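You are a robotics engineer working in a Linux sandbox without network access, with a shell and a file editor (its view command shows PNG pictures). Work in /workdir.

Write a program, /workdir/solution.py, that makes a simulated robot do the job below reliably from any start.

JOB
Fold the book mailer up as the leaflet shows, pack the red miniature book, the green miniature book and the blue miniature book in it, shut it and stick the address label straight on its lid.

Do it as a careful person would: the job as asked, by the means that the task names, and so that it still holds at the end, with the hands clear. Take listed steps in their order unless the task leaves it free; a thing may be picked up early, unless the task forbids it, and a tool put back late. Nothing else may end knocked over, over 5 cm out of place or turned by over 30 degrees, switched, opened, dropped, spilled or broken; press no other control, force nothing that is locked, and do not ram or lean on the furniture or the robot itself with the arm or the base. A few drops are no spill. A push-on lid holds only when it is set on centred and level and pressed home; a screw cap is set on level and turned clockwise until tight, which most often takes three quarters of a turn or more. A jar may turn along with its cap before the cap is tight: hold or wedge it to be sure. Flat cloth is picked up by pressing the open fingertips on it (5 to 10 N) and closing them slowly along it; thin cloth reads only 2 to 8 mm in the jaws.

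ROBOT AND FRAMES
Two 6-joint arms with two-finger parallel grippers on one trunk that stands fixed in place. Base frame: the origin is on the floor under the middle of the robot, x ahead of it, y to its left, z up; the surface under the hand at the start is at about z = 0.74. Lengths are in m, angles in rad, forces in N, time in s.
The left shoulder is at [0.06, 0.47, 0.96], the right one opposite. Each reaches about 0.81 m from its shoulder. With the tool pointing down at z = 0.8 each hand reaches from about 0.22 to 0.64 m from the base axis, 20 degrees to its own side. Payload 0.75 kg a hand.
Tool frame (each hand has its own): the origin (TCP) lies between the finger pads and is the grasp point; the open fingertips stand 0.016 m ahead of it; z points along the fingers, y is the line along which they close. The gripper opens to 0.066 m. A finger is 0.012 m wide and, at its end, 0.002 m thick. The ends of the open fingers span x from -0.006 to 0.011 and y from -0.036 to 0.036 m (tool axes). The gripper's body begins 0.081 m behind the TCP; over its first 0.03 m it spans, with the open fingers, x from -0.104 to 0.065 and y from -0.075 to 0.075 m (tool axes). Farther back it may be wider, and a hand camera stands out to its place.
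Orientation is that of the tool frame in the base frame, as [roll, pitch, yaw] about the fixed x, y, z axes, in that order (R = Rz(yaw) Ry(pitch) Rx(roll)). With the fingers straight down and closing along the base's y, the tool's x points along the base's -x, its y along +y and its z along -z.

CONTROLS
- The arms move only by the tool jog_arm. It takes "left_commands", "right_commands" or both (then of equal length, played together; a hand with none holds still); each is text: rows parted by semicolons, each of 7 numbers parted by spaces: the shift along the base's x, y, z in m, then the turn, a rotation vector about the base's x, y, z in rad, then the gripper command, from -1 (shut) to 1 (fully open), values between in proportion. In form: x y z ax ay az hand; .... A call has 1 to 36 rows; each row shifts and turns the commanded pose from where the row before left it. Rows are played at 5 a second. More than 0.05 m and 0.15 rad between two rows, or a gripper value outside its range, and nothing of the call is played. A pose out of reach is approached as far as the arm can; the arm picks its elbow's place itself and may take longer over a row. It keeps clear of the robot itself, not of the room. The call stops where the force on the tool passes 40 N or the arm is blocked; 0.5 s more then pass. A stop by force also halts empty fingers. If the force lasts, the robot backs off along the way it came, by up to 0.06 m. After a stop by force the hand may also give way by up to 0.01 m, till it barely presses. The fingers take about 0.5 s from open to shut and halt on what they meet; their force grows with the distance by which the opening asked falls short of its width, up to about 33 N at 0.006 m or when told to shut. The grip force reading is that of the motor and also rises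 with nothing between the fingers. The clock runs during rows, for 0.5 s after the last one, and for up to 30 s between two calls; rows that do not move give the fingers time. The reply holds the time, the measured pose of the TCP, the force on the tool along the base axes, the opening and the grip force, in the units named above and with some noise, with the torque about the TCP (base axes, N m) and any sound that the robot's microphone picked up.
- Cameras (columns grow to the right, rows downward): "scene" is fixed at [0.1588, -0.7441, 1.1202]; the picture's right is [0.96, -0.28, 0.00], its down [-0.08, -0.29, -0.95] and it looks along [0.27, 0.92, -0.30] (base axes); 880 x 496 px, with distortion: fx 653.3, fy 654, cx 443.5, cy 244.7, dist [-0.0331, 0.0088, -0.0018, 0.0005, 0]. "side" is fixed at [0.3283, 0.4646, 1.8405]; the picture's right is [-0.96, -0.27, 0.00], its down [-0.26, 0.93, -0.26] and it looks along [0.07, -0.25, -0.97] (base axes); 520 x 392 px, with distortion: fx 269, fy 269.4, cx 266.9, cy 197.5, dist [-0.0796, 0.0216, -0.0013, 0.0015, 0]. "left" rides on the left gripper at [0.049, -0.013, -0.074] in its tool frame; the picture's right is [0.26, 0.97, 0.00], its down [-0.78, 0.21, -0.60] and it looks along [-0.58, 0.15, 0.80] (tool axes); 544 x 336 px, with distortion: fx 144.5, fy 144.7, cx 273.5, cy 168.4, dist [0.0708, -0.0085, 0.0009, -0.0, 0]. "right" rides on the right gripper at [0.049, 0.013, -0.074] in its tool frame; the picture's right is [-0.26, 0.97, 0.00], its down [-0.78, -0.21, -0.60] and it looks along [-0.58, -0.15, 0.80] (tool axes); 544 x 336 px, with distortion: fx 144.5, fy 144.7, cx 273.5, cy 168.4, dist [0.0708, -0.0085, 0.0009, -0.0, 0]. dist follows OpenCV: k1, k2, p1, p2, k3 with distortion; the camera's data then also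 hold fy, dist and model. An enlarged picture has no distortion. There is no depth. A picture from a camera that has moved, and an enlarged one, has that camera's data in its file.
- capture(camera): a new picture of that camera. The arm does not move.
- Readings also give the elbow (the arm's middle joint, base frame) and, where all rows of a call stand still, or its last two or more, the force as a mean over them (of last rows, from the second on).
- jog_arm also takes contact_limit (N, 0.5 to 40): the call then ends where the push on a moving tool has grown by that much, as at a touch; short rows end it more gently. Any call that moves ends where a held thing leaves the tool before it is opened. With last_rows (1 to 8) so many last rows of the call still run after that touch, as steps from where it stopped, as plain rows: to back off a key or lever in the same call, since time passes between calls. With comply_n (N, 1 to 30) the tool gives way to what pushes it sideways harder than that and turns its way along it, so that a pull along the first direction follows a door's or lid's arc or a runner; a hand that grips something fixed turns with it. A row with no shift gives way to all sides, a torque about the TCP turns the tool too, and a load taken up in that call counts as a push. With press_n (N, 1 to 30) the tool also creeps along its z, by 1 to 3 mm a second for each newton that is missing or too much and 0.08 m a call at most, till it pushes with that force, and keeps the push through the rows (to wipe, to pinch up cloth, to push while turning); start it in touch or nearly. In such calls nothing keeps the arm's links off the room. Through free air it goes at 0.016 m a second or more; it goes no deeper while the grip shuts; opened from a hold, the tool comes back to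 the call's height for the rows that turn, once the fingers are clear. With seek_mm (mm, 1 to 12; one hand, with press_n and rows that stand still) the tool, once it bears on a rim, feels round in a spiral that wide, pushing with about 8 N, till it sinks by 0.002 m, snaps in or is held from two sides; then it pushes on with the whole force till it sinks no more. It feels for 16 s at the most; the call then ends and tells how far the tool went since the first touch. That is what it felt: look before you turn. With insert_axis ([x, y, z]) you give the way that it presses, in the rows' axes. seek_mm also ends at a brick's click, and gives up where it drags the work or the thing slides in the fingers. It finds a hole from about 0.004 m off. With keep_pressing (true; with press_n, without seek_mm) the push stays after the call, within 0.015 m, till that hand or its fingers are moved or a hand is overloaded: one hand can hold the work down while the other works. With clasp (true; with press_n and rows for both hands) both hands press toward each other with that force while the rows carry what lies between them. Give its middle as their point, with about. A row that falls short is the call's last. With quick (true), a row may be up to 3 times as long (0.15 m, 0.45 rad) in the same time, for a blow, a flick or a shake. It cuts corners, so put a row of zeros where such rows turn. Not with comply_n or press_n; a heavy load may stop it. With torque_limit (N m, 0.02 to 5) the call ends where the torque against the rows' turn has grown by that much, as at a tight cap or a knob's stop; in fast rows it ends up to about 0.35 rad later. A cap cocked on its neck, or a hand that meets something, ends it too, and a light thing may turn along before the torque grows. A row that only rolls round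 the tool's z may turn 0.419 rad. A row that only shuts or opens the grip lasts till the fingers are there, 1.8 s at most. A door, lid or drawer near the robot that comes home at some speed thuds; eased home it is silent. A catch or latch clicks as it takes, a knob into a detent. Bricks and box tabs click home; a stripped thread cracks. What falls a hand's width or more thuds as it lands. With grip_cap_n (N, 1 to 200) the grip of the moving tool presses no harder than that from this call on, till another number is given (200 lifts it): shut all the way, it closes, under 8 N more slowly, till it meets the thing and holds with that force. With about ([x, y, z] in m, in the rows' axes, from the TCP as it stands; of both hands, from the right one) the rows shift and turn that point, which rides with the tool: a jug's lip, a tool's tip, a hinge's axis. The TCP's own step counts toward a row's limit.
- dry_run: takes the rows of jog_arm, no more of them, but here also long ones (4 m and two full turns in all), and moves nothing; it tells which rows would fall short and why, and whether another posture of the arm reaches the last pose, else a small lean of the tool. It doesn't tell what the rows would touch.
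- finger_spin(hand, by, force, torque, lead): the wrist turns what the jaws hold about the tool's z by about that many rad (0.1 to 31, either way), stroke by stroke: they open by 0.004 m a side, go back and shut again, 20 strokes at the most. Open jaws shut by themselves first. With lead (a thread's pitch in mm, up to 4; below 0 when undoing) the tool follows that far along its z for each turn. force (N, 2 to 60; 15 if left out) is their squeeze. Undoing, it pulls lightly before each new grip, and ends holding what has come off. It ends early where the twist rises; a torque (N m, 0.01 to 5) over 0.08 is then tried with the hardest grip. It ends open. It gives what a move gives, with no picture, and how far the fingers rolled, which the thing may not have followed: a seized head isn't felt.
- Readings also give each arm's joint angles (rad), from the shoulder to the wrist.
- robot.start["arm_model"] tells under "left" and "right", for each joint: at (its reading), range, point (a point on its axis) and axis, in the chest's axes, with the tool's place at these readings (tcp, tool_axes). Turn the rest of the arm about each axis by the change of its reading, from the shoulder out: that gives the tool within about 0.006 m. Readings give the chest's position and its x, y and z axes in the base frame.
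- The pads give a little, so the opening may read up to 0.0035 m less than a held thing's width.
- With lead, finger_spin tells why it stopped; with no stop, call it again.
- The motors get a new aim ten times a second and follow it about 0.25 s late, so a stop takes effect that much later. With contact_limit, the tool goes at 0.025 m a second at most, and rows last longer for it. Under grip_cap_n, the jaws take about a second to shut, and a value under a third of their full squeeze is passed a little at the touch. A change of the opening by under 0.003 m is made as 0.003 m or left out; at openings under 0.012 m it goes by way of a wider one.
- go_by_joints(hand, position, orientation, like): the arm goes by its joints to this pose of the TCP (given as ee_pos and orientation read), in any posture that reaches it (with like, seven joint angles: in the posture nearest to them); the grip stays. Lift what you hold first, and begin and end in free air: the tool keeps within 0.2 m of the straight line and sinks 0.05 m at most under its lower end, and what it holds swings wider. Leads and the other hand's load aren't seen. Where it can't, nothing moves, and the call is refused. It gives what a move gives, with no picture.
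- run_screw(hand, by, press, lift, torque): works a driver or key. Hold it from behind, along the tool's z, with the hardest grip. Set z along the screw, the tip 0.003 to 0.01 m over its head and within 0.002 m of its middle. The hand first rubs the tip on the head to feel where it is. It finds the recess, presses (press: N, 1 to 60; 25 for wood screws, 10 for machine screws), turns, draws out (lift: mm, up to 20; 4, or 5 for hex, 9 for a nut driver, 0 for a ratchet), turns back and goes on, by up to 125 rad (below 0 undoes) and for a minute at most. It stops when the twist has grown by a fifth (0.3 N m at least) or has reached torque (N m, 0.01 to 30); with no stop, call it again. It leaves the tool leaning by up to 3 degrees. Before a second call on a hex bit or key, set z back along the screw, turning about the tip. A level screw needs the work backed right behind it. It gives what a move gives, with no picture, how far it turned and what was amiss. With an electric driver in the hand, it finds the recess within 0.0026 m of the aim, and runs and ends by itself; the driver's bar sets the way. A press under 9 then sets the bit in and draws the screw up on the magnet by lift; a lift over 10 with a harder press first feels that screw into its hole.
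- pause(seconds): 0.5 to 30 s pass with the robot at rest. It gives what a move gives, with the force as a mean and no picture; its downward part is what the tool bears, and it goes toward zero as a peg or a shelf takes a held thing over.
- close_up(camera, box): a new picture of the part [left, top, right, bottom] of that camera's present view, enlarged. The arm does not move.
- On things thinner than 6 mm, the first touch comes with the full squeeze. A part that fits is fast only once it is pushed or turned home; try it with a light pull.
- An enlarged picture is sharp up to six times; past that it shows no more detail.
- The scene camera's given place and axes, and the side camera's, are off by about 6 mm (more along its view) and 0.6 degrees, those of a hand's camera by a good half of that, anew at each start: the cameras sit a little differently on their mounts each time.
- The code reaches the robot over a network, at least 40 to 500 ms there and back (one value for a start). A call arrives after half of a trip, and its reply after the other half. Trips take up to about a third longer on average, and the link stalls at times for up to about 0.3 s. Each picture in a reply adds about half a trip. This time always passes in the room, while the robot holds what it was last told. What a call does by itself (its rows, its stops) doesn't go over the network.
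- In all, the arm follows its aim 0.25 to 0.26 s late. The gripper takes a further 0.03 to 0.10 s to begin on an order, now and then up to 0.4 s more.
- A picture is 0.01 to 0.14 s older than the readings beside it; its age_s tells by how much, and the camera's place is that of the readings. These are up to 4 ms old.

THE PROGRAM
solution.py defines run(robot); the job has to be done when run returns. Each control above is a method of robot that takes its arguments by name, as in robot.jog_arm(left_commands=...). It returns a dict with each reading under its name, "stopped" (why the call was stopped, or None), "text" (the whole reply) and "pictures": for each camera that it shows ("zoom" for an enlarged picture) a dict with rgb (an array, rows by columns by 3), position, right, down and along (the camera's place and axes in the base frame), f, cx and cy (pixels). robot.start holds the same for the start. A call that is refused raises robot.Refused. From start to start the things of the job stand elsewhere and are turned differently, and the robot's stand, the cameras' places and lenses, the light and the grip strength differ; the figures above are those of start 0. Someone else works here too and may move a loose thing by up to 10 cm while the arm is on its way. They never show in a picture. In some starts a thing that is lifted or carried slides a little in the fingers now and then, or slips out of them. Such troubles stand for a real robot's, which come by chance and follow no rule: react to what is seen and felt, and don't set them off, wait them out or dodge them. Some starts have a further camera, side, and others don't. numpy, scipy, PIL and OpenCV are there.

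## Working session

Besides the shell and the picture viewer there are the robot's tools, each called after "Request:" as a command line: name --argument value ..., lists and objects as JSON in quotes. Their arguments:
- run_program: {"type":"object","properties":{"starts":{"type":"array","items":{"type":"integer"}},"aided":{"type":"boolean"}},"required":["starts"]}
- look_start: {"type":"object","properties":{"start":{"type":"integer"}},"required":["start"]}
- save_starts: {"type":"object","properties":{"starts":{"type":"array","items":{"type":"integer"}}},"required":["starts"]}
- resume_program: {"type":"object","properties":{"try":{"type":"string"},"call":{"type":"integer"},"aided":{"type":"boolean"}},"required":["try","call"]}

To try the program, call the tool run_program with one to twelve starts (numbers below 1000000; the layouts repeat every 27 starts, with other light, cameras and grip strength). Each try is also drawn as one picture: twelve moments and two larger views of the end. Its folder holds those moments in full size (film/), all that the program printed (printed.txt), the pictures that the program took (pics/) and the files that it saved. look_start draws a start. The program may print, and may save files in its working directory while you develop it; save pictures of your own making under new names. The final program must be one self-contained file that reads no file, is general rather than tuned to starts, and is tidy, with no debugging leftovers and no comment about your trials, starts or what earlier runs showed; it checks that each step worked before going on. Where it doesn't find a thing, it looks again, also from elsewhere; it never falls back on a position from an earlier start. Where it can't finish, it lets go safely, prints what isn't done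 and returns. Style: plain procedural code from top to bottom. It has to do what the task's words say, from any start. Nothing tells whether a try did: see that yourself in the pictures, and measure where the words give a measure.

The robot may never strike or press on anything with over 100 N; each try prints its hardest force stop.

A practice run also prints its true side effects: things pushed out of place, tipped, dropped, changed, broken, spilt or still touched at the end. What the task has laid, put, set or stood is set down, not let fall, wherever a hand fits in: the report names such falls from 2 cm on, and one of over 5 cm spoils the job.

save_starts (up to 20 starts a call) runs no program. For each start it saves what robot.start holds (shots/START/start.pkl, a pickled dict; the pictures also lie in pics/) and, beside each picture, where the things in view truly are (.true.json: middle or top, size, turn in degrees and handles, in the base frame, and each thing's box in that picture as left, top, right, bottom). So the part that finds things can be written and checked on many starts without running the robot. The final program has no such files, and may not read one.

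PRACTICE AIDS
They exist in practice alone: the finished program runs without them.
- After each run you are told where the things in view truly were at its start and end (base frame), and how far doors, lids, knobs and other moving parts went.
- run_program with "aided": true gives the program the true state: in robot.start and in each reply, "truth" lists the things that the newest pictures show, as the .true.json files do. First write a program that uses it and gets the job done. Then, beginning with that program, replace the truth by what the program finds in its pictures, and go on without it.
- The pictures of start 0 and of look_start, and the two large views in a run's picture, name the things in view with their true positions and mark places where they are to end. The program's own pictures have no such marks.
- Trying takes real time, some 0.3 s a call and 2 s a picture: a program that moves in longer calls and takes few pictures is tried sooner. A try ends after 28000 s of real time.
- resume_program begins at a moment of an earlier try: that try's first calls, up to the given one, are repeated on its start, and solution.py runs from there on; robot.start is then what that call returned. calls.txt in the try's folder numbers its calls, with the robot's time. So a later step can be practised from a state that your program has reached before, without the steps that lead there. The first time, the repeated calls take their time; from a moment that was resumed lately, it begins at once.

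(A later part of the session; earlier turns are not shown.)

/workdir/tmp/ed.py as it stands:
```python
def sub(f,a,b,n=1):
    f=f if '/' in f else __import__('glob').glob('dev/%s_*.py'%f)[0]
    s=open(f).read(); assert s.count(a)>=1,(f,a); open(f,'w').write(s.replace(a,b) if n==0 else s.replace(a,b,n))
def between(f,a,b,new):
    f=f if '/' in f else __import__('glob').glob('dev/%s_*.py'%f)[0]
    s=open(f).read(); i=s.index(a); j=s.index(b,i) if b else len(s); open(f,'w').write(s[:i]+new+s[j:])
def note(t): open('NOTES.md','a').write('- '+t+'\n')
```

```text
truly, parts that move: book mailer right outer wall turns from 90 (shut) to 0 (open) degrees: -0 at the start, -0.7 to 90.5 on the way, 89.6 at the end; book mailer right back ear turns from 90 (shut) to 0 (open) degrees: 0 at the start, -60.4 to 172 on the way, 89.8 at the end; book mailer right wall top turns from 90 (shut) to 0 (open) degrees: -0 at the start, -0.4 to 99 on the way, 92.2 at the end; book mailer right front ear turns from 90 (shut) to 0 (open) degrees: -0 at the start, -74.8 to 172 on the way, 89.4 at the end; book mailer back wall turns from 90 (shut) to 0 (open) degrees: -0 at the start, -0 to 91.2 on the way, 91.2 at the end; book mailer front wall turns from 90 (shut) to 0 (open) degrees: 0 at the start, 0 to 160.2 on the way, 89.2 at the end; book mailer right inner wall turns from 90 (shut) to 0 (open) degrees: -0 at the start, -0 to 118.8 on the way, 87.2 at the end; book mailer right lid wing turns from 90 (shut) to 0 (open) degrees: 0 at the start, -14.6 to 172 on the way, 89.1 at the end
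DONE

start 176: the program ran to its end; ended at 1132 s after 682 calls; force stops 0; side effects: none; picture: runs/135_start176/film.png
truly, at the start (base frame, m): book mailer middle [0.326, 0.143, 0.741], turned -125.0 degrees; miniature book middle [0.395, 0.483, 0.76], turned -101.0 degrees; book mailer inside top [0.329, 0.141, 0.743], turned -125.0 degrees; miniature book middle [0.502, 0.469, 0.76], turned -98.0 degrees; miniature book middle [0.609, 0.454, 0.76], turned -95.0 degrees; address label middle [0.401, -0.266, 0.815], turned -87.0 degrees; book mailer right back ear middle [0.324, -0.004, 0.741], turned to 0.0 degrees (shut 90.0, open 0.0); book mailer right outer wall middle [0.249, 0.032, 0.741], turned to -0.0 degrees (shut 90.0, open 0.0); book mailer right wall top middle [0.23, 0.003, 0.741], turned to -0.0 degrees (shut 90.0, open 0.0); book mailer right inner wall middle [0.21, -0.025, 0.741], turned to -0.0 degrees (shut 90.0, open 0.0); book mailer right front ear middle [0.189, 0.088, 0.741], turned to -0.0 degrees (shut 90.0, open 0.0); book mailer right lid wing middle [0.396, -0.045, 0.741], turned to 0.0 degrees (shut 90.0, open 0.0); book mailer back wall middle [0.394, 0.096, 0.741], turned to -0.0 degrees (shut 90.0, open 0.0); book mailer lid middle [0.461, 0.049, 0.741], turned to -0.0 degrees (shut 90.0, open 0.0); book mailer front wall middle [0.258, 0.19, 0.741], turned to 0.0 degrees (shut 90.0, open 0.0); book mailer tuck flap middle [0.525, 0.005, 0.741], turned to -0.0 degrees (shut 90.0, open 0.0)
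truly, at the end (base frame, m): book mailer middle [0.366, 0.098, 0.741], turned -91.0 degrees; miniature book middle [0.366, 0.04, 0.751], turned 91.0 degrees; book mailer inside top [0.37, 0.098, 0.743], turned -91.0 degrees; miniature book middle [0.37, 0.152, 0.751], turned 90.0 degrees; miniature book middle [0.369, 0.097, 0.751], turned -89.0 degrees; address label middle [0.363, 0.092, 0.804], turned -91.0 degrees; book mailer right wall top middle [0.365, -0.002, 0.804], turned to 90.7 degrees (shut 90.0, open 0.0); book mailer left wall top middle [0.367, 0.198, 0.805], turned to 89.2 degrees (shut 90.0, open 0.0); book mailer right outer wall middle [0.365, -0.005, 0.773], turned to 89.6 degrees (shut 90.0, open 0.0); book mailer right lid wing middle [0.367, 0.006, 0.779], turned to 89.1 degrees (shut 90.0, open 0.0); book mailer right front ear middle [0.336, -0.002, 0.772], turned to 89.4 degrees (shut 90.0, open 0.0); book mailer right inner wall middle [0.365, 0.002, 0.774], turned to 88.7 degrees (shut 90.0, open 0.0); book mailer left outer wall middle [0.367, 0.202, 0.773], turned to 89.6 degrees (shut 90.0, open 0.0); book mailer left lid wing middle [0.368, 0.19, 0.779], turned to 90.4 degrees (shut 90.0, open 0.0); book mailer right back ear middle [0.393, -0.002, 0.771], turned to 89.6 degrees (shut 90.0, open 0.0); book mailer left inner wall middle [0.367, 0.195, 0.774], turned to 90.1 degrees (shut 90.0, open 0.0)
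truly, parts that move: book mailer right back ear turns from 90 (shut) to 0 (open) degrees: 0 at the start, -49.1 to 172 on the way, 89.6 at the end; book mailer right outer wall turns from 90 (shut) to 0 (open) degrees: -0 at the start, -0.7 to 90.5 on the way, 89.6 at the end; book mailer right wall top turns from 90 (shut) to 0 (open) degrees: -0 at the start, -0.4 to 99 on the way, 90.7 at the end; book mailer right inner wall turns from 90 (shut) to 0 (open) degrees: -0 at the start, -0 to 118.7 on the way, 88.7 at the end; book mailer right front ear turns from 90 (shut) to 0 (open) degrees: -0 at the start, -75.4 to 172 on the way, 89.4 at the end; book mailer right lid wing turns from 90 (shut) to 0 (open) degrees: 0 at the start, -15.5 to 172 on the way, 89.1 at the end; book mailer back wall turns from 90 (shut) to 0 (open) degrees: -0 at the start, -0 to 92.5 on the way, 91.2 at the end; book mailer lid turns from 90 (shut) to 0 (open) degrees: -0 at the start, -12.6 to 91.5 on the way, 91.5 at the end
DONE

start 177: the program ran to its end; ended at 1237 s after 675 calls; force stops 0; side effects: none; picture: runs/135_start177/film.png
truly, at the start (base frame, m): book mailer middle [0.338, 0.037, 0.741], turned -91.0 degrees; miniature book middle [0.586, 0.341, 0.76], turned 4.0 degrees; book mailer inside top [0.342, 0.036, 0.743], turned -91.0 degrees; miniature book middle [0.572, 0.448, 0.76], turned 7.0 degrees; miniature book middle [0.559, 0.555, 0.76], turned 10.0 degrees; address label middle [0.358, -0.263, 0.815], turned -94.0 degrees; book mailer front wall middle [0.256, 0.037, 0.741], turned to 0.0 degrees (shut 90.0, open 0.0); book mailer left inner wall middle [0.34, 0.24, 0.741], turned to -0.0 degrees (shut 90.0, open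 0.0); book mailer left wall top middle [0.34, 0.206, 0.741], turned to -0.0 degrees (shut 90.0, open 0.0); book mailer right front ear middle [0.256, -0.085, 0.741], turned to -0.0 degrees (shut 90.0, open 0.0); book mailer right outer wall middle [0.337, -0.098, 0.741], turned to -0.0 degrees (shut 90.0, open 0.0); book mailer back wall middle [0.422, 0.036, 0.741], turned to -0.0 degrees (shut 90.0, open 0.0); book mailer left outer wall middle [0.34, 0.172, 0.741], turned to -0.0 degrees (shut 90.0, open 0.0); book mailer left front ear middle [0.258, 0.16, 0.741], turned to -0.0 degrees (shut 90.0, open 0.0); book mailer right wall top middle [0.337, -0.133, 0.741], turned to -0.0 degrees (shut 90.0, open 0.0); book mailer left back ear middle [0.421, 0.158, 0.741], turned to 0.0 degrees (shut 90.0, open 0.0)
truly, at the end (base frame, m): book mailer middle [0.363, 0.1, 0.741], turned -93.0 degrees; miniature book middle [0.358, 0.045, 0.751], turned -95.0 degrees; book mailer inside top [0.367, 0.099, 0.743], turned -93.0 degrees; miniature book middle [0.371, 0.156, 0.751], turned -96.0 degrees; miniature book middle [0.363, 0.1, 0.751], turned -93.0 degrees; address label middle [0.358, 0.093, 0.804], turned -94.0 degrees; book mailer right wall top middle [0.358, 0.0, 0.804], turned to 92.8 degrees (shut 90.0, open 0.0); book mailer left wall top middle [0.368, 0.2, 0.805], turned to 87.3 degrees (shut 90.0, open 0.0); book mailer right outer wall middle [0.358, -0.004, 0.773], turned to 89.6 degrees (shut 90.0, open 0.0); book mailer right lid wing middle [0.36, 0.007, 0.779], turned to 89.1 degrees (shut 90.0, open 0.0); book mailer right front ear middle [0.329, 0.001, 0.772], turned to 89.4 degrees (shut 90.0, open 0.0); book mailer left outer wall middle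 [0.368, 0.203, 0.773], turned to 89.6 degrees (shut 90.0, open 0.0); book mailer right inner wall middle [0.358, 0.003, 0.774], turned to 86.6 degrees (shut 90.0, open 0.0); book mailer left lid wing middle [0.369, 0.192, 0.779], turned to 89.1 degrees (shut 90.0, open 0.0); book mailer left front ear middle [0.339, 0.201, 0.772], turned to 89.5 degrees (shut 90.0, open 0.0); book mailer left inner wall middle [0.368, 0.196, 0.774], turned to 92.1 degrees (shut 90.0, open 0.0)
truly, parts that move: book mailer front wall turns from 90 (shut) to 0 (open) degrees: 0 at the start, 0 to 160.3 on the way, 89.2 at the end; book mailer left inner wall turns from 90 (shut) to 0 (open) degrees: -0 at the start, -0 to 110.6 on the way, 92.1 at the end; book mailer left wall top turns from 90 (shut) to 0 (open) degrees: -0 at the start, -0 to 97.7 on the way, 87.3 at the end; book mailer right front ear turns from 90 (shut) to 0 (open) degrees: -0 at the start, -75.4 to 172 on the way, 89.4 at the end; book mailer right outer wall turns from 90 (shut) to 0 (open) degrees: -0 at the start, -0 to 90.5 on the way, 89.6 at the end; book mailer back wall turns from 90 (shut) to 0 (open) degrees: -0 at the start, -0 to 92.5 on the way, 91.2 at the end; book mailer left outer wall turns from 90 (shut) to 0 (open) degrees: -0 at the start, -0 to 90.7 on the way, 89.6 at the end; book mailer left front ear turns from 90 (shut) to 0 (open) degrees: -0 at the start, -75.4 to 172 on the way, 89.5 at the end
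DONE

start 178: the program ran to its end; ended at 1079 s after 656 calls; force stops 0; side effects: none; picture: runs/135_start178/film.png
truly, at the start (base frame, m): book mailer middle [0.322, -0.029, 0.741], turned -100.0 degrees; miniature book middle [0.626, 0.434, 0.76], turned 101.0 degrees; book mailer inside top [0.326, -0.03, 0.743], turned -100.0 degrees; miniature book middle [0.521, 0.408, 0.76], turned 104.0 degrees; miniature book middle [0.416, 0.382, 0.76], turned 107.0 degrees; address label middle [0.321, -0.351, 0.815], turned -95.0 degrees; book mailer left inner wall middle [0.359, 0.171, 0.741], turned to -0.0 degrees (shut 90.0, open 0.0); book mailer front wall middle [0.241, -0.014, 0.741], turned to 0.0 degrees (shut 90.0, open 0.0); book board middle [0.521, 0.408, 0.746], turned 104.0 degrees; book mailer right front ear middle [0.22, -0.135, 0.741], turned to -0.0 degrees (shut 90.0, open 0.0); book mailer right outer wall middle [0.298, -0.162, 0.741], turned to -0.0 degrees (shut 90.0, open 0.0); book mailer left wall top middle [0.353, 0.138, 0.741], turned to -0.0 degrees (shut 90.0, open 0.0); book mailer back wall middle [0.404, -0.044, 0.741], turned to -0.0 degrees (shut 90.0, open 0.0); book mailer right wall top middle [0.291, -0.196, 0.741], turned to -0.0 degrees (shut 90.0, open 0.0); book mailer right back ear middle [0.38, -0.164, 0.741], turned to 0.0 degrees (shut 90.0, open 0.0); book mailer left front ear middle [0.264, 0.106, 0.741], turned to -0.0 degrees (shut 90.0, open 0.0)
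truly, at the end (base frame, m): book mailer middle [0.385, 0.067, 0.741], turned -90.0 degrees; miniature book middle [0.385, 0.009, 0.751], turned 90.0 degrees; book mailer inside top [0.389, 0.067, 0.743], turned -90.0 degrees; miniature book middle [0.393, 0.12, 0.751], turned -91.0 degrees; miniature book middle [0.391, 0.065, 0.751], turned -91.0 degrees; address label middle [0.38, 0.06, 0.804], turned -91.0 degrees; book mailer right wall top middle [0.385, -0.033, 0.804], turned to 94.6 degrees (shut 90.0, open 0.0); book mailer left wall top middle [0.385, 0.167, 0.804], turned to 92.9 degrees (shut 90.0, open 0.0); book mailer right outer wall middle [0.385, -0.036, 0.773], turned to 89.6 degrees (shut 90.0, open 0.0); book mailer right front ear middle [0.355, -0.033, 0.772], turned to 89.5 degrees (shut 90.0, open 0.0); book mailer right lid wing middle [0.386, -0.025, 0.779], turned to 90.5 degrees (shut 90.0, open 0.0); book mailer left outer wall middle [0.385, 0.171, 0.773], turned to 89.6 degrees (shut 90.0, open 0.0); book mailer right inner wall middle [0.385, -0.029, 0.773], turned to 84.7 degrees (shut 90.0, open 0.0); book mailer left lid wing middle [0.386, 0.16, 0.779], turned to 89.0 degrees (shut 90.0, open 0.0); book mailer left front ear middle [0.355, 0.167, 0.772], turned to 89.4 degrees (shut 90.0, open 0.0); book mailer left inner wall middle [0.385, 0.164, 0.774], turned to 86.5 degrees (shut 90.0, open 0.0)
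truly, parts that move: book mailer left inner wall turns from 90 (shut) to 0 (open) degrees: -0 at the start, -0 to 110.8 on the way, 86.5 at the end; book mailer front wall turns from 90 (shut) to 0 (open) degrees: 0 at the start, 0 to 160 on the way, 89.2 at the end; book mailer right front ear turns from 90 (shut) to 0 (open) degrees: -0 at the start, -74.2 to 172 on the way, 89.5 at the end; book mailer right outer wall turns from 90 (shut) to 0 (open) degrees: -0 at the start, -0.2 to 90.5 on the way, 89.6 at the end; book mailer left wall top turns from 90 (shut) to 0 (open) degrees: -0 at the start, -0.5 to 98.3 on the way, 92.9 at the end; book mailer back wall turns from 90 (shut) to 0 (open) degrees: -0 at the start, -0 to 92.7 on the way, 91.2 at the end; book mailer right wall top turns from 90 (shut) to 0 (open) degrees: -0 at the start, -0 to 98.8 on the way, 94.6 at the end; book mailer right back ear turns from 90 (shut) to 0 (open) degrees: 0 at the start, -72 to 172 on the way, 89.7 at the end
DONE

start 179: the program ran to its end; ended at 1243 s after 677 calls; force stops 1, the hardest at 40 N; side effects: none; picture: runs/135_start179/film.png
truly, at the start (base frame, m): book mailer middle [0.374, 0.081, 0.741], turned -115.0 degrees; miniature book middle [0.492, 0.409, 0.76], turned -76.0 degrees; book mailer inside top [0.378, 0.079, 0.743], turned -115.0 degrees; miniature book middle [0.595, 0.441, 0.76], turned -73.0 degrees; miniature book middle [0.699, 0.472, 0.76], turned -70.0 degrees; address label middle [0.364, -0.325, 0.815], turned -111.0 degrees; book mailer right front ear middle [0.249, 0.004, 0.741], turned to -0.0 degrees (shut 90.0, open 0.0); book mailer right outer wall middle [0.317, -0.042, 0.741], turned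 to -0.0 degrees (shut 90.0, open 0.0); book mailer right wall top middle [0.303, -0.074, 0.741], turned to -0.0 degrees (shut 90.0, open 0.0); book mailer front wall middle [0.299, 0.115, 0.741], turned to 0.0 degrees (shut 90.0, open 0.0); book mailer right inner wall middle [0.289, -0.104, 0.741], turned to -0.0 degrees (shut 90.0, open 0.0); book mailer right back ear middle [0.397, -0.065, 0.741], turned to 0.0 degrees (shut 90.0, open 0.0); book mailer back wall middle [0.45, 0.046, 0.741], turned to -0.0 degrees (shut 90.0, open 0.0); book mailer right lid wing middle [0.475, -0.093, 0.741], turned to 0.0 degrees (shut 90.0, open 0.0); book mailer left front ear middle [0.351, 0.226, 0.741], turned to -0.0 degrees (shut 90.0, open 0.0); book mailer lid middle [0.523, 0.012, 0.741], turned to -0.0 degrees (shut 90.0, open 0.0)
truly, at the end (base frame, m): book mailer middle [0.363, 0.092, 0.741], turned -93.0 degrees; miniature book middle [0.357, 0.034, 0.751], turned 87.0 degrees; book mailer inside top [0.367, 0.092, 0.743], turned -93.0 degrees; miniature book middle [0.368, 0.152, 0.751], turned -95.0 degrees; miniature book middle [0.36, 0.091, 0.751], turned -93.0 degrees; address label middle [0.359, 0.087, 0.804], turned -94.0 degrees; book mailer right wall top middle [0.357, -0.008, 0.804], turned to 94.7 degrees (shut 90.0, open 0.0); book mailer left wall top middle [0.369, 0.192, 0.805], turned to 85.7 degrees (shut 90.0, open 0.0); book mailer right outer wall middle [0.357, -0.011, 0.773], turned to 89.6 degrees (shut 90.0, open 0.0); book mailer right lid wing middle [0.359, 0.0, 0.779], turned to 89.0 degrees (shut 90.0, open 0.0); book mailer right front ear middle [0.328, -0.006, 0.772], turned to 89.5 degrees (shut 90.0, open 0.0); book mailer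 left outer wall middle [0.37, 0.195, 0.773], turned to 89.6 degrees (shut 90.0, open 0.0); book mailer right inner wall middle [0.358, -0.004, 0.773], turned to 84.6 degrees (shut 90.0, open 0.0); book mailer left lid wing middle [0.37, 0.184, 0.779], turned to 89.1 degrees (shut 90.0, open 0.0); book mailer left inner wall middle [0.369, 0.188, 0.774], turned to 93.6 degrees (shut 90.0, open 0.0); book mailer right back ear middle [0.386, -0.01, 0.771], turned to 89.5 degrees (shut 90.0, open 0.0)
truly, parts that move: book mailer right front ear turns from 90 (shut) to 0 (open) degrees: -0 at the start, -18.7 to 172 on the way, 89.5 at the end; book mailer right outer wall turns from 90 (shut) to 0 (open) degrees: -0 at the start, -0 to 90.5 on the way, 89.6 at the end; book mailer right wall top turns from 90 (shut) to 0 (open) degrees: -0 at the start, -0.4 to 98.8 on the way, 94.7 at the end; book mailer front wall turns from 90 (shut) to 0 (open) degrees: 0 at the start, 0 to 143.1 on the way, 89.2 at the end; book mailer right inner wall turns from 90 (shut) to 0 (open) degrees: -0 at the start, -0 to 110.6 on the way, 84.6 at the end; book mailer right back ear turns from 90 (shut) to 0 (open) degrees: 0 at the start, -67.3 to 172 on the way, 89.5 at the end; book mailer back wall turns from 90 (shut) to 0 (open) degrees: -0 at the start, -0 to 92.7 on the way, 91.2 at the end; book mailer right lid wing turns from 90 (shut) to 0 (open) degrees: 0 at the start, -15.1 to 172 on the way, 89 at the end
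DONE

start 180: the program ran to its end; ended at 1326 s after 667 calls; force stops 0; side effects: none; picture: runs/135_start180/film.png
truly, at the start (base frame, m): book mailer middle [0.32, 0.06, 0.741], turned -105.0 degrees; miniature book middle [0.51, 0.371, 0.76], turned 23.0 degrees; book mailer inside top [0.323, 0.059, 0.743], turned -105.0 degrees; miniature book middle [0.464, 0.469, 0.76], turned 26.0 degrees; miniature book middle [0.417, 0.566, 0.76], turned 29.0 degrees; address label middle [0.4, -0.301, 0.815], turned -83.0 degrees; book mailer front wall middle [0.24, 0.082, 0.741], turned to 0.0 degrees (shut 90.0, open 0.0); book mailer right front ear middle [0.209, -0.037, 0.741], turned to -0.0 degrees (shut 90.0, open 0.0); book mailer right outer wall middle [0.284, -0.07, 0.741], turned to -0.0 degrees (shut 90.0, open 0.0); book mailer back wall middle [0.4, 0.038, 0.741], turned to -0.0 degrees (shut 90.0, open 0.0); book mailer right wall top middle [0.275, -0.104, 0.741], turned to -0.0 degrees (shut 90.0, open 0.0); book mailer right back ear middle [0.366, -0.08, 0.741], turned to 0.0 degrees (shut 90.0, open 0.0); book mailer left front ear middle [0.273, 0.2, 0.741], turned to -0.0 degrees (shut 90.0, open 0.0); book mailer left outer wall middle [0.355, 0.19, 0.741], turned to -0.0 degrees (shut 90.0, open 0.0); book mailer right inner wall middle [0.266, -0.137, 0.741], turned to -0.0 degrees (shut 90.0, open 0.0); book mailer left back ear middle [0.431, 0.157, 0.741], turned to 0.0 degrees (shut 90.0, open 0.0)
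truly, at the end (base frame, m): book mailer middle [0.369, 0.091, 0.741], turned -92.0 degrees; miniature book middle [0.367, 0.036, 0.751], turned -91.0 degrees; miniature book middle [0.374, 0.146, 0.751], turned -94.0 degrees; miniature book middle [0.368, 0.09, 0.751], turned -92.0 degrees; address label middle [0.365, 0.086, 0.804], turned -91.0 degrees; book mailer right wall top middle [0.367, -0.009, 0.804], turned to 94.5 degrees (shut 90.0, open 0.0); book mailer left wall top middle [0.372, 0.191, 0.805], turned to 87.7 degrees (shut 90.0, open 0.0); book mailer right outer wall middle [0.366, -0.012, 0.773], turned to 89.6 degrees (shut 90.0, open 0.0); book mailer right lid wing middle [0.368, -0.001, 0.779], turned to 89.0 degrees (shut 90.0, open 0.0); book mailer right front ear middle [0.337, -0.008, 0.772], turned to 89.5 degrees (shut 90.0, open 0.0); book mailer left outer wall middle [0.373, 0.195, 0.773], turned to 89.6 degrees (shut 90.0, open 0.0); book mailer left lid wing middle [0.374, 0.183, 0.779], turned to 89.1 degrees (shut 90.0, open 0.0); book mailer right inner wall middle [0.367, -0.005, 0.773], turned to 84.8 degrees (shut 90.0, open 0.0); book mailer left inner wall middle [0.372, 0.187, 0.774], turned to 91.6 degrees (shut 90.0, open 0.0); book mailer right back ear middle [0.395, -0.01, 0.771], turned to 89.5 degrees (shut 90.0, open 0.0); book mailer left back ear middle [0.401, 0.19, 0.771], turned to 89.5 degrees (shut 90.0, open 0.0)
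truly, parts that move: book mailer front wall turns from 90 (shut) to 0 (open) degrees: 0 at the start, 0 to 153.5 on the way, 89.2 at the end; book mailer right front ear turns from 90 (shut) to 0 (open) degrees: -0 at the start, -52 to 172 on the way, 89.5 at the end; book mailer right outer wall turns from 90 (shut) to 0 (open) degrees: -0 at the start, -0.6 to 90.5 on the way, 89.6 at the end; book mailer back wall turns from 90 (shut) to 0 (open) degrees: -0 at the start, -0 to 92.5 on the way, 91.2 at the end; book mailer right wall top turns from 90 (shut) to 0 (open) degrees: -0 at the start, -0.4 to 98.9 on the way, 94.5 at the end; book mailer right back ear turns from 90 (shut) to 0 (open) degrees: 0 at the start, -68.2 to 172 on the way, 89.5 at the end; book mailer left front ear turns from 90 (shut) to 0 (open) degrees: -0 at the start, -52 to 172 on the way, 89.4 at the end; book mailer left outer wall turns from 90 (shut) to 0 (open) degrees: -0 at the start, -0 to 90.5 on the way, 89.6 at the end
DONE

start 181: the program ran to its end; ended at 1070 s after 679 calls; force stops 0; side effects: none; picture: runs/135_start181/film.png
truly, at the start (base frame, m): book mailer middle [0.349, 0.08, 0.741], turned -112.0 degrees; miniature book middle [0.409, 0.384, 0.76], turned -82.0 degrees; book mailer inside top [0.353, 0.079, 0.743], turned -112.0 degrees; miniature book middle [0.514, 0.405, 0.76], turned -79.0 degrees; miniature book middle [0.62, 0.426, 0.76], turned -76.0 degrees; address label middle [0.338, -0.321, 0.815], turned -102.0 degrees; book mailer right outer wall middle [0.298, -0.045, 0.741], turned to -0.0 degrees (shut 90.0, open 0.0); book mailer right front ear middle [0.227, -0.002, 0.741], turned to -0.0 degrees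 (shut 90.0, open 0.0); book mailer right wall top middle [0.284, -0.077, 0.741], turned to -0.0 degrees (shut 90.0, open 0.0); book mailer right inner wall middle [0.272, -0.109, 0.741], turned to -0.0 degrees (shut 90.0, open 0.0); book mailer right back ear middle [0.378, -0.064, 0.741], turned to 0.0 degrees (shut 90.0, open 0.0); book mailer front wall middle [0.272, 0.111, 0.741], turned to 0.0 degrees (shut 90.0, open 0.0); book mailer back wall middle [0.426, 0.049, 0.741], turned to -0.0 degrees (shut 90.0, open 0.0); book mailer right lid wing middle [0.457, -0.089, 0.741], turned to 0.0 degrees (shut 90.0, open 0.0); book mailer lid middle [0.501, 0.018, 0.741], turned to -0.0 degrees (shut 90.0, open 0.0); book mailer left front ear middle [0.32, 0.224, 0.741], turned to -0.0 degrees (shut 90.0, open 0.0)
truly, at the end (base frame, m): book mailer middle [0.386, 0.087, 0.741], turned -89.0 degrees; miniature book middle [0.389, 0.03, 0.751], turned 90.0 degrees; book mailer inside top [0.39, 0.087, 0.743], turned -89.0 degrees; miniature book middle [0.396, 0.142, 0.751], turned 91.0 degrees; miniature book middle [0.393, 0.086, 0.751], turned -89.0 degrees; address label middle [0.381, 0.083, 0.804], turned -90.0 degrees; book mailer right wall top middle [0.387, -0.013, 0.805], turned to 87.3 degrees (shut 90.0, open 0.0); book mailer left wall top middle [0.385, 0.187, 0.805], turned to 89.7 degrees (shut 90.0, open 0.0); book mailer right outer wall middle [0.387, -0.016, 0.773], turned to 89.6 degrees (shut 90.0, open 0.0); book mailer right front ear middle [0.358, -0.013, 0.772], turned to 89.4 degrees (shut 90.0, open 0.0); book mailer right lid wing middle [0.389, -0.004, 0.779], turned to 92.1 degrees (shut 90.0, open 0.0); book mailer right inner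 wall middle [0.387, -0.009, 0.774], turned to 92.0 degrees (shut 90.0, open 0.0); book mailer left outer wall middle [0.385, 0.191, 0.773], turned to 89.6 degrees (shut 90.0, open 0.0); book mailer left lid wing middle [0.387, 0.179, 0.779], turned to 89.1 degrees (shut 90.0, open 0.0); book mailer left front ear middle [0.356, 0.187, 0.772], turned to 89.4 degrees (shut 90.0, open 0.0); book mailer right back ear middle [0.416, -0.013, 0.771], turned to 89.7 degrees (shut 90.0, open 0.0)
truly, parts that move: book mailer right outer wall turns from 90 (shut) to 0 (open) degrees: -0 at the start, -2 to 90.5 on the way, 89.6 at the end; book mailer right front ear turns from 90 (shut) to 0 (open) degrees: -0 at the start, -72.5 to 172 on the way, 89.4 at the end; book mailer right wall top turns from 90 (shut) to 0 (open) degrees: -0 at the start, -0.4 to 98.9 on the way, 87.3 at the end; book mailer right inner wall turns from 90 (shut) to 0 (open) degrees: -0 at the start, -0 to 118.7 on the way, 92 at the end; book mailer right back ear turns from 90 (shut) to 0 (open) degrees: 0 at the start, -63.7 to 172 on the way, 89.7 at the end; book mailer front wall turns from 90 (shut) to 0 (open) degrees: 0 at the start, 0 to 159.5 on the way, 89.2 at the end; book mailer back wall turns from 90 (shut) to 0 (open) degrees: -0 at the start, -0 to 91.2 on the way, 91.2 at the end; book mailer right lid wing turns from 90 (shut) to 0 (open) degrees: 0 at the start, -15.3 to 172 on the way, 92.1 at the end
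DONE

start 182: the program ran to its end; ended at 1155 s after 677 calls; force stops 0; side effects: none; picture: runs/135_start182/film.png
truly, at the start (base frame, m): book mailer middle [0.332, 0.13, 0.741], turned -74.0 degrees; miniature book middle [0.571, 0.553, 0.76], turned 176.0 degrees; book mailer inside top [0.336, 0.131, 0.743], turned -74.0 degrees; miniature book middle [0.569, 0.445, 0.76], turned 179.0 degrees; miniature book middle [0.567, 0.337, 0.76], turned -178.0 degrees; address label middle [0.344, -0.285, 0.815], turned -122.0 degrees; book mailer right front ear middle [0.288, -0.011, 0.741], turned to -0.0 degrees (shut 90.0, open 0.0); book mailer right outer wall middle [0.369, 0.0, 0.741], turned to -0.0 degrees (shut 90.0, open 0.0); book mailer right wall top middle [0.379, -0.034, 0.741], turned to -0.0 degrees (shut 90.0, open 0.0); book mailer front wall middle [0.253, 0.107, 0.741], turned to 0.0 degrees (shut 90.0, open 0.0); book mailer right inner wall middle [0.388, -0.066, 0.741], turned to -0.0 degrees (shut 90.0, open 0.0); book mailer right back ear middle [0.444, 0.034, 0.741], turned to 0.0 degrees (shut 90.0, open 0.0); book mailer left inner wall middle [0.276, 0.326, 0.741], turned to -0.0 degrees (shut 90.0, open 0.0); book mailer left wall top middle [0.285, 0.293, 0.741], turned to -0.0 degrees (shut 90.0, open 0.0); book mailer left outer wall middle [0.295, 0.259, 0.741], turned to -0.0 degrees (shut 90.0, open 0.0); book mailer back wall middle [0.412, 0.153, 0.741], turned to -0.0 degrees (shut 90.0, open 0.0)
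truly, at the end (base frame, m): book mailer middle [0.362, 0.102, 0.741], turned -89.0 degrees; miniature book middle [0.365, 0.043, 0.751], turned 92.0 degrees; book mailer inside top [0.366, 0.102, 0.743], turned -89.0 degrees; miniature book middle [0.365, 0.156, 0.751], turned 90.0 degrees; miniature book middle [0.362, 0.101, 0.751], turned 90.0 degrees; address label middle [0.359, 0.093, 0.804], turned -90.0 degrees; book mailer right wall top middle [0.364, 0.002, 0.804], turned to 94.3 degrees (shut 90.0, open 0.0); book mailer left wall top middle [0.359, 0.202, 0.804], turned to 94.5 degrees (shut 90.0, open 0.0); book mailer right outer wall middle [0.364, -0.002, 0.773], turned to 89.6 degrees (shut 90.0, open 0.0); book mailer right lid wing middle [0.365, 0.01, 0.779], turned to 89.1 degrees (shut 90.0, open 0.0); book mailer left outer wall middle [0.359, 0.205, 0.773], turned to 89.6 degrees (shut 90.0, open 0.0); book mailer right front ear middle [0.334, 0.001, 0.772], turned to 89.6 degrees (shut 90.0, open 0.0); book mailer left lid wing middle [0.361, 0.194, 0.779], turned to 89.0 degrees (shut 90.0, open 0.0); book mailer left front ear middle [0.33, 0.201, 0.772], turned to 89.5 degrees (shut 90.0, open 0.0); book mailer right inner wall middle [0.364, 0.006, 0.773], turned to 85.0 degrees (shut 90.0, open 0.0); book mailer left inner wall middle [0.359, 0.198, 0.773], turned to 84.8 degrees (shut 90.0, open 0.0)
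truly, parts that move: book mailer right front ear turns from 90 (shut) to 0 (open) degrees: -0 at the start, -76.2 to 172 on the way, 89.6 at the end; book mailer right outer wall turns from 90 (shut) to 0 (open) degrees: -0 at the start, -0 to 90.5 on the way, 89.6 at the end; book mailer right wall top turns from 90 (shut) to 0 (open) degrees: -0 at the start, -0 to 98.8 on the way, 94.3 at the end; book mailer front wall turns from 90 (shut) to 0 (open) degrees: 0 at the start, 0 to 160.6 on the way, 89.2 at the end; book mailer right inner wall turns from 90 (shut) to 0 (open) degrees: -0 at the start, -0 to 114.6 on the way, 85 at the end; book mailer right back ear turns from 90 (shut) to 0 (open) degrees: 0 at the start, -69.7 to 172 on the way, 90 at the end; book mailer left inner wall turns from 90 (shut) to 0 (open) degrees: -0 at the start, -0 to 109.9 on the way, 84.8 at the end; book mailer left wall top turns from 90 (shut) to 0 (open) degrees: -0 at the start, -0.4 to 98.4 on the way, 94.5 at the end
DONE

start 183: the program ran to its end; ended at 1152 s after 708 calls; force stops 2, the hardest at 40 N; side effects: none; picture: runs/135_start183/film.png
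truly, at the start (base frame, m): book mailer middle [0.383, 0.097, 0.741], turned -60.0 degrees; miniature book middle [0.587, 0.496, 0.76], turned 125.0 degrees; book mailer inside top [0.386, 0.099, 0.743], turned -60.0 degrees; miniature book middle [0.501, 0.431, 0.76], turned 128.0 degrees; miniature book middle [0.416, 0.365, 0.76], turned 131.0 degrees; address label middle [0.379, -0.344, 0.815], turned -55.0 degrees; book mailer right front ear middle [0.374, -0.05, 0.741], turned to -0.0 degrees (shut 90.0, open 0.0); book mailer front wall middle [0.311, 0.056, 0.741], turned to 0.0 degrees (shut 90.0, open 0.0); book mailer right outer wall middle [0.45, -0.02, 0.741], turned to -0.0 degrees (shut 90.0, open 0.0); book board middle [0.501, 0.431, 0.746], turned 128.0 degrees; book mailer right wall top middle [0.468, -0.05, 0.741], turned to -0.0 degrees (shut 90.0, open 0.0); book mailer left lid wing middle [0.467, 0.279, 0.741], turned to 0.0 degrees (shut 90.0, open 0.0); book mailer left back ear middle [0.392, 0.244, 0.741], turned to 0.0 degrees (shut 90.0, open 0.0); book mailer right inner wall middle [0.485, -0.079, 0.741], turned to -0.0 degrees (shut 90.0, open 0.0); book mailer right back ear middle [0.515, 0.032, 0.741], turned to 0.0 degrees (shut 90.0, open 0.0); book mailer left inner wall middle [0.281, 0.273, 0.741], turned to -0.0 degrees (shut 90.0, open 0.0)
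truly, at the end (base frame, m): book mailer middle [0.359, 0.096, 0.741], turned -89.0 degrees; miniature book middle [0.362, 0.038, 0.751], turned 91.0 degrees; book mailer inside top [0.363, 0.096, 0.743], turned -89.0 degrees; miniature book middle [0.367, 0.151, 0.751], turned -92.0 degrees; miniature book middle [0.361, 0.095, 0.751], turned -89.0 degrees; address label middle [0.356, 0.092, 0.804], turned -91.0 degrees; book mailer right wall top middle [0.361, -0.004, 0.804], turned to 94.4 degrees (shut 90.0, open 0.0); book mailer left wall top middle [0.358, 0.197, 0.804], turned to 92.7 degrees (shut 90.0, open 0.0); book mailer right outer wall middle [0.361, -0.007, 0.773], turned to 89.6 degrees (shut 90.0, open 0.0); book mailer right lid wing middle [0.362, 0.004, 0.779], turned to 89.1 degrees (shut 90.0, open 0.0); book mailer right front ear middle [0.332, -0.004, 0.772], turned to 89.5 degrees (shut 90.0, open 0.0); book mailer right inner wall middle [0.361, 0.0, 0.773], turned to 84.9 degrees (shut 90.0, open 0.0); book mailer left outer wall middle [0.358, 0.2, 0.773], turned to 89.6 degrees (shut 90.0, open 0.0); book mailer left lid wing middle [0.359, 0.189, 0.779], turned to 89.1 degrees (shut 90.0, open 0.0); book mailer left front ear middle [0.329, 0.196, 0.772], turned to 89.4 degrees (shut 90.0, open 0.0); book mailer left inner wall middle [0.358, 0.193, 0.774], turned to 86.6 degrees (shut 90.0, open 0.0)
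truly, parts that move: book mailer right front ear turns from 90 (shut) to 0 (open) degrees: -0 at the start, -76.3 to 172 on the way, 89.5 at the end; book mailer front wall turns from 90 (shut) to 0 (open) degrees: 0 at the start, 0 to 160.6 on the way, 89.2 at the end; book mailer right outer wall turns from 90 (shut) to 0 (open) degrees: -0 at the start, -0.3 to 90.4 on the way, 89.6 at the end; book mailer right wall top turns from 90 (shut) to 0 (open) degrees: -0 at the start, -0.4 to 99.3 on the way, 94.4 at the end; book mailer left lid wing turns from 90 (shut) to 0 (open) degrees: 0 at the start, -52.7 to 172 on the way, 89.1 at the end; book mailer left back ear turns from 90 (shut) to 0 (open) degrees: 0 at the start, -71.5 to 172 on the way, 89.5 at the end; book mailer right inner wall turns from 90 (shut) to 0 (open) degrees: -0 at the start, -0 to 108.7 on the way, 84.9 at the end; book mailer right back ear turns from 90 (shut) to 0 (open) degrees: 0 at the start, -47.8 to 172 on the way, 89.8 at the end
DONE

start 184: the program ran to its end; ended at 1066 s after 641 calls; force stops 0; side effects: none; picture: runs/135_start184/film.png
truly, at the start (base frame, m): book mailer middle [0.347, 0.042, 0.741], turned -73.0 degrees; miniature book middle [0.594, 0.43, 0.76], turned 71.0 degrees; book mailer inside top [0.351, 0.044, 0.743], turned -73.0 degrees; miniature book middle [0.49, 0.46, 0.76], turned 74.0 degrees; miniature book middle [0.386, 0.489, 0.76], turned 77.0 degrees; address label middle [0.317, -0.316, 0.815], turned -66.0 degrees; book mailer left inner wall middle [0.289, 0.238, 0.741], turned to -0.0 degrees (shut 90.0, open 0.0); book mailer left wall top middle [0.299, 0.205, 0.741], turned to -0.0 degrees (shut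 90.0, open 0.0); book mailer left back ear middle [0.39, 0.183, 0.741], turned to 0.0 degrees (shut 90.0, open 0.0); book mailer left outer wall middle [0.309, 0.172, 0.741], turned to -0.0 degrees (shut 90.0, open 0.0); book mailer left lid wing middle [0.472, 0.2, 0.741], turned to 0.0 degrees (shut 90.0, open 0.0); book board middle [0.49, 0.46, 0.746], turned 74.0 degrees; book mailer front wall middle [0.268, 0.019, 0.741], turned to 0.0 degrees (shut 90.0, open 0.0); book mailer left front ear middle [0.234, 0.137, 0.741], turned to -0.0 degrees (shut 90.0, open 0.0); book mailer right front ear middle [0.304, -0.098, 0.741], turned to -0.0 degrees (shut 90.0, open 0.0); book mailer right outer wall middle [0.386, -0.087, 0.741], turned to -0.0 degrees (shut 90.0, open 0.0)
truly, at the end (base frame, m): book mailer middle [0.365, 0.102, 0.741], turned -90.0 degrees; miniature book middle [0.367, 0.044, 0.751], turned 90.0 degrees; book mailer inside top [0.369, 0.102, 0.743], turned -90.0 degrees; miniature book middle [0.372, 0.158, 0.751], turned -94.0 degrees; miniature book middle [0.368, 0.102, 0.751], turned -91.0 degrees; address label middle [0.362, 0.095, 0.804], turned -92.0 degrees; book mailer right wall top middle [0.365, 0.001, 0.804], turned to 92.8 degrees (shut 90.0, open 0.0); book mailer left wall top middle [0.366, 0.202, 0.805], turned to 84.6 degrees (shut 90.0, open 0.0); book mailer right outer wall middle [0.365, -0.002, 0.773], turned to 89.6 degrees (shut 90.0, open 0.0); book mailer right lid wing middle [0.366, 0.009, 0.779], turned to 89.1 degrees (shut 90.0, open 0.0); book mailer right front ear middle [0.335, 0.002, 0.772], turned to 89.4 degrees (shut 90.0, open 0.0); book mailer left outer wall middle [0.366, 0.205, 0.773],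 turned to 89.6 degrees (shut 90.0, open 0.0); book mailer right inner wall middle [0.365, 0.005, 0.774], turned to 86.5 degrees (shut 90.0, open 0.0); book mailer left lid wing middle [0.367, 0.194, 0.779], turned to 89.1 degrees (shut 90.0, open 0.0); book mailer left front ear middle [0.336, 0.202, 0.772], turned to 89.6 degrees (shut 90.0, open 0.0); book mailer left inner wall middle [0.366, 0.198, 0.774], turned to 94.7 degrees (shut 90.0, open 0.0)
truly, parts that move: book mailer left inner wall turns from 90 (shut) to 0 (open) degrees: -0 at the start, -0 to 109.5 on the way, 94.7 at the end; book mailer left wall top turns from 90 (shut) to 0 (open) degrees: -0 at the start, -0.4 to 97.8 on the way, 84.6 at the end; book mailer left back ear turns from 90 (shut) to 0 (open) degrees: 0 at the start, -61 to 172 on the way, 89.5 at the end; book mailer left outer wall turns from 90 (shut) to 0 (open) degrees: -0 at the start, -0 to 90.7 on the way, 89.6 at the end; book mailer left lid wing turns from 90 (shut) to 0 (open) degrees: 0 at the start, -15.3 to 172 on the way, 89.1 at the end; book mailer front wall turns from 90 (shut) to 0 (open) degrees: 0 at the start, 0 to 160.6 on the way, 89.2 at the end; book mailer left front ear turns from 90 (shut) to 0 (open) degrees: -0 at the start, -76.1 to 172 on the way, 89.6 at the end; book mailer right front ear turns from 90 (shut) to 0 (open) degrees: -0 at the start, -76.1 to 172 on the way, 89.4 at the end
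DONE
```

```bash
cd /workdir; python3 - <<'EOF'
exec(open('tmp/ed.py').read())
note("run135 (dev AIDED 173-184): all report DONE; 173 label 9deg askew (TODO); right inner hit 118 in 175,176,181; stops 173,179,183 (40N)")
EOF
for d in runs/135_*; do echo $d $(grep -E '\? (leant|rolled|squeezed|stroked)' $d/out.txt | sed -E 's/ +\? //; s/ F[0-9.]+//; s/ [LR](BE|FE|O|I)[-0-9.]+//g; s/\[.*//' | tr '\n' '|') $(grep -o '>> .* #[0-9]' $d/out.txt | tr '\n' ' '); done; grep -h STOP runs/135_*/out.txt | cut -c1-200; sed -n '/>> stick the label/,$p' runs/135_start173/out.txt | cut -c1-200
```

```text
runs/135_start173 leant B85.5 |rolled B85.5 LT95.1 |squeezed B85.8 LT77.1 |stroked B87.7 LT82.1 |rolled RT98.8 |squeezed RT77.3 |stroked RT84.4 |
runs/135_start174 leant B85.2 |rolled B84.9 LT93.6 |squeezed B85.4 LT78.6 |stroked B88.2 LT84.5 |rolled RT98.4 |squeezed RT77.6 |stroked RT83.4 | >> pack the green book #2 >> stick the label on #2 >> stick the label on #3
runs/135_start175 leant B86.6 |rolled B86.2 LT98.0 |squeezed B86.3 LT75.2 |stroked B87.4 LT81.3 |rolled RT98.8 |squeezed RT68.7 |stroked RT82.2 |
runs/135_start176 leant B87.9 |rolled B87.2 LT98.6 |squeezed B87.2 LT71.4 |stroked B87.9 LT82.2 |rolled RT98.8 |squeezed RT70.3 |stroked RT80.8 |
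runs/135_start177 leant B85.7 |rolled B86.0 LT97.1 |squeezed B86.2 LT78.4 |stroked B88.0 LT81.3 |rolled RT98.8 |squeezed RT77.4 |stroked RT82.0 | >> raise the left wall #2
runs/135_start178 leant B87.1 |rolled B86.6 LT98.3 |squeezed B86.6 LT78.0 |stroked B88.2 LT82.1 |rolled RT98.7 |squeezed RT76.8 |stroked RT84.3 |
runs/135_start179 leant B87.2 |rolled B86.9 LT98.3 |squeezed B87.0 LT79.0 |stroked B88.1 LT83.5 |rolled RT98.6 |squeezed RT78.4 |stroked RT81.4 | >> fold the right wing in #2
runs/135_start180 leant B86.9 |rolled B86.4 LT98.3 |squeezed B86.4 LT78.1 |stroked B88.0 LT81.7 |rolled RT98.8 |squeezed RT79.1 |stroked RT82.0 |
runs/135_start181 leant B86.3 |rolled B86.0 LT97.7 |squeezed LT69.6 |stroked LT81.8 |rolled RT98.6 |squeezed RT70.1 |stroked RT81.6 |
runs/135_start182 leant B87.5 |rolled B87.1 LT98.3 |squeezed B87.1 LT79.0 |stroked B88.4 LT82.7 |rolled RT98.7 |squeezed RT73.5 |stroked RT82.2 |
runs/135_start183 leant B88.8 |rolled B88.2 LT98.6 |squeezed B88.2 LT78.2 |stroked B88.4 LT82.2 |rolled RT98.8 |squeezed RT71.5 |stroked RT83.0 |
runs/135_start184 leant B87.6 |rolled B86.4 LT97.7 |squeezed B86.5 LT79.2 |stroked B88.6 LT85.0 |rolled RT99.0 |squeezed RT78.1 |stroked RT82.4 |
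   STOP 151 bear_down:1520 stopped in row 3 (left hand): th {'left': 3} ('l', [84, -36, 39], [-1.7, 2.4, 6.2], [33, 30, 114, 70, 34, -154])
   STOP 688 take_label:2332 the right hand falls short {'right': 4} ('r', [616, -179, 78], [0.9, -1.3, 3.2], [-59, 26, 123, 13, 85, -83])
   STOP 126 bear_down:1520 stopped in row 3 (left hand): th {'right': 3} ('l', [53, 35, 5], [-0.7, 0.7, 0.8], [32, 44, 87, 40, 41, -8])
   STOP 175 bear_down:1520 stopped in row 3 (right hand): t {'right': 3} ('r', [82, -40, 42], [-3.5, -3.6, 5.0], [43, 33, 106, 71, 29, -141])
   STOP 176 bear_down:1520 stopped in row 5 (right hand): t {'right': 5} ('r', [80, -38, 41], [-1.4, -2.4, 5.6], [43, 34, 105, 71, 29, -142])
>> stick the label on [598, 1054s] 380,90,-85 B91 F89 LW90 L85 RW88 T88
   plan label_stances right 19 None
   label grip 176 -0.21
    ~ 614 stick_label/lay_label/c m[0,1,0] n206 s0.75  | e[0,0,0] L=91(-7)
   label seen [7.3 1.4 0.2]
    label [ 9.5  0.2 93. ] -0.0 21
   label held (np.float64(177.26324950214837), array([ 18.9, -36.6]))
   tight route right -0.09341824338203637 [ -6.3 137. ]
    ~ 634 stick_label/label_on_lid m[17,-6,2] n369 s0.86  | e[-2,0,0] L=91(-6)
   label seen [ 9.4 -2.1  8. ]
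    label [ 9.7 -3.5 64. ] 8.6 3
    ~ 649 stick_label/label_on_lid m[1,-1,0] n409 s0.87  | e[0,-1,0] 
   label seen [ 8.2 -1.4  8. ]
    label [ 8.4 -2.6 64. ] 8.5 3
the label is stuck on 8 degrees askew
    ~ 654 stick_label m[0,0,0] n409 s0.78 L85 | e[0,-1,0] 
DONE 376,72,-83 B91 F89 LW90 L85 RW88 T88
cpu 77
```

```bash
cd /workdir; cat dev/n_label.py
```

```text
# ---------------------------------------------------------------- the label

LABEL_VIEWS = [(0.32, -0.30, 5), (0.26, -0.24, 0), (0.38, -0.38, 10), (0.42, -0.22, 15)]
LABEL_CORNER = np.array([21.0, -35.5])
LABEL_AT = np.array([8.0, 0.0])
LABEL_DROOP = 3.3
LABEL_TWIST = 1.5
LID_TOP = TABLE + 65 * MM


def see_label(pic, middle, reach):
    """Look for the label on its feeder and note where they are; False if it is not seen."""
    place = find_rectangle([pic], 'white', LABEL, level(TABLE + FEEDER_HEIGHT), middle, reach)
    if place is not None:
        body = place + np.r_[about_z(place[2])[:2, 1] * 43 * MM, 0]
        S['things'].update(label=dict(place=place, size=np.r_[LABEL * MM, FEEDER_HEIGHT]),
                           feeder=dict(place=body, size=np.array([0.12, 0.118, FEEDER_HEIGHT])))
    return place is not None


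def find_label():
    for x, y, lean in LABEL_VIEWS:
        go({'right': (np.array([x, y, 1.0]), pointing(0, lean), OPEN)})
        if see_label(look('right'), (0.36, -0.33), 0.2):
            return
    raise Trouble('the label was not found')


def label_grip(place):
    """The fingertips' place on the label's free corner, the tool's axes, and its heading relative to the label."""
    corner = np.r_[place[:2], TABLE + FEEDER_HEIGHT] + about_z(place[2]) @ np.r_[LABEL_CORNER, 0] * MM
    ways = [(1.5 * abs(heading - 176) + abs(pitch - 12), heading, pitch) for heading in range(152, 197, 3) for pitch in range(6, 37, 3)]
    for _, heading, pitch in sorted(ways):
        R = pointing(np.degrees(place[2]) + heading, 90 - pitch, 90)
        if all(comfortable('right', corner - R @ TIP + shift, R) for shift in (0 * UP, -32 * MM * R[:, 2], 60 * MM * UP)):
            return corner, R, heading
    raise Trouble('the label is out of reach')


def take_label():
    """Peel the label off its feeder by the free corner; returns the tool's heading relative to it."""
    def at(back=0, up=0, gap=24):
        return corner - back * MM * R[:, 2] + up * MM * UP - R @ TIP, R, gap * MM, FREE

    if 'label' not in S['things']:
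        find_label()
    place = S['things']['label']['place']
    go({'right': (np.r_[place[:2] - [0.02, 0], TABLE + 0.16], pointing(0, 0), OPEN)})
    if not see_label(look('right'), place[:2], 0.13):
        find_label()
    corner, R, heading = label_grip(S['things']['label']['place'])
    print('   label grip', heading, R[2, 2].round(2))  # DEV
    go({'right': at(32)}, True)
    move('right', at(), speed=0.04)
    settle(['right'])
    S['held']['right'] = at(gap=0)
    move('right', at(gap=8), *[at(gap=0)] * 3, at(0, 30, 0), speed=0.03)
    move('right', at(0, 60, 0), speed=0.08)
    del S['things']['label']
    return heading


def with_label(grip, height, gap=0, out=0):
    """The pose that holds the label over its place, or so far aside; the grip is a heading and a point on the label."""
    axes = pointing(grip[0], 76, 90)
    return pose('right', (*LABEL_AT + grip[1] + (out - 3, 1), height), axes, gap, lower_finger(axes))


def on_label(u, v, height, force=0):
    return pose('left', (-u, v, height), pointing(150, 28, 60), push=(0, 0, -force))


def dab(u, v, height, gap, force=0):
    return pose('left', (-u, v, height), pointing(90, 14, 180), gap, push=(0, 0, -force))


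def label_stances(hand):
    return [(hand, with_label((176, LABEL_CORNER), *x)) for x in [(125,), (84,), (84, 12, 45)]] + [('left', target) for target in (
        on_label(-40, 30, 120), on_label(3, 32, 65), dab(10, 35, 90, 40), dab(10, -33, 64, 40), dab(-10, 0, 150, 66))]


def label_over_lid(surface):
    """Look down for the label on a surface over the lid: its u and v in mm and its turn in degrees, or None."""
    yaws = S['box'][2] + np.radians(np.arange(-40, 41, 4))
    place = find_rectangle([look('left')], 'white', LABEL, surface, S['box'][:2], 0.05, yaws)
    print('   label seen', None if place is None else np.r_[across_mailer(place), np.degrees(place[2] - S['box'][2])])  # DEV
    snap('left')  # DEV
    return None if place is None else (across_mailer(place), np.degrees(place[2] - S['box'][2]))


def true_grip(grip):
    """Look how the label really sits in the fingers; returns that grip."""
    p, R = true_pose('right', S['q']['right'])
    corner, ahead = p + R @ TIP, unit(R[:, 2] * [1, 1, 0])
    tilt = turn(cross(ahead, R[:, 2]))

    def hanging(xy):
        along = (xy - corner[:2]) @ box_frame()[1][:2, 1]
        return corner + np.concatenate([xy - corner[:2], -LABEL_DROOP * along[..., None] ** 2], -1) @ tilt.T

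    seen = label_over_lid(hanging)
    if seen is None:
        raise Trouble('the label is not in the hand')
    middle, skew = seen
    return grip[0] - skew + LABEL_TWIST, (across_mailer(corner) - middle) @ about_z(np.radians(skew))[:2, :2]


def lay_label():
    """Lay the label on the lid, and hold its far end down while the fingers let go of it."""
    grip = take_label(), LABEL_CORNER
    S['load']['right'] = np.array([[-40, 0, 35, 45]]) * MM
    go({'right': with_label(grip, 125)})
    S['load']['right'] = NO_LOAD
    go({'left': dab(-10, 0, 160, 66)})
    confirm()
    move('right', with_label(grip, 105))
    settle(['right'])
    grip = true_grip(grip)
    print('   label held', grip)  # DEV
    go({'left': on_label(-40, 30, 120)})
    move('right', with_label(grip, 105))
    settle(['right'])
    move('right', with_label(grip, 84), speed=0.02)
    move('left', on_label(3, 32, 80), on_label(3, 32, 66), speed=0.05)
    del S['held']['right']
    press('left', on_label(3, 32, 65, 8), speed=0.05)
    move('right', *[with_label(grip, 84, 12)] * 3, with_label(grip, 84, 12, 40), speed=0.02)
    unload('left', rise=40)


def label_on_lid():
    park('right')
    go({'left': dab(10, 0, 135, 66)})
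    locate(untouched=True)
    return label_over_lid(level(LID_TOP))


def stick_label():
    """Lay the label on the lid, unless it lies there already, and press it on all over."""
    bring(label_stances, ['right'])
    if 'label' in S['things'] or not label_on_lid():
        park('left')
        lay_label()
    seen = label_on_lid()
    if seen is None:
        raise Trouble('the label is not on the lid')
    middle, skew = seen
    line = [middle + about_z(np.radians(skew))[:2, 1] * v for v in np.linspace(36, -34, 19)]
    for gap, spots in [(38, line[::2]), (0, line[1::2])]:
        move('left', dab(*spots[0], 85, gap), speed=0.1)
        press('left', *[dab(*spot, height, gap, force) for spot in spots
                        for height, force in [(72, 0), (64, 0), (64, 10), (64, 10), (64, 0), (72, 0)]], speed=0.06)
        unload('left')
    seen = label_on_lid()
    if seen is None:
        raise Trouble('the label has not stayed on the lid')
    if abs(seen[1]) > 6:
        print('the label is stuck on %.0f degrees askew' % abs(seen[1]))
    S['labelled'] = True
    park(*HANDS)
    locate('lid')
```

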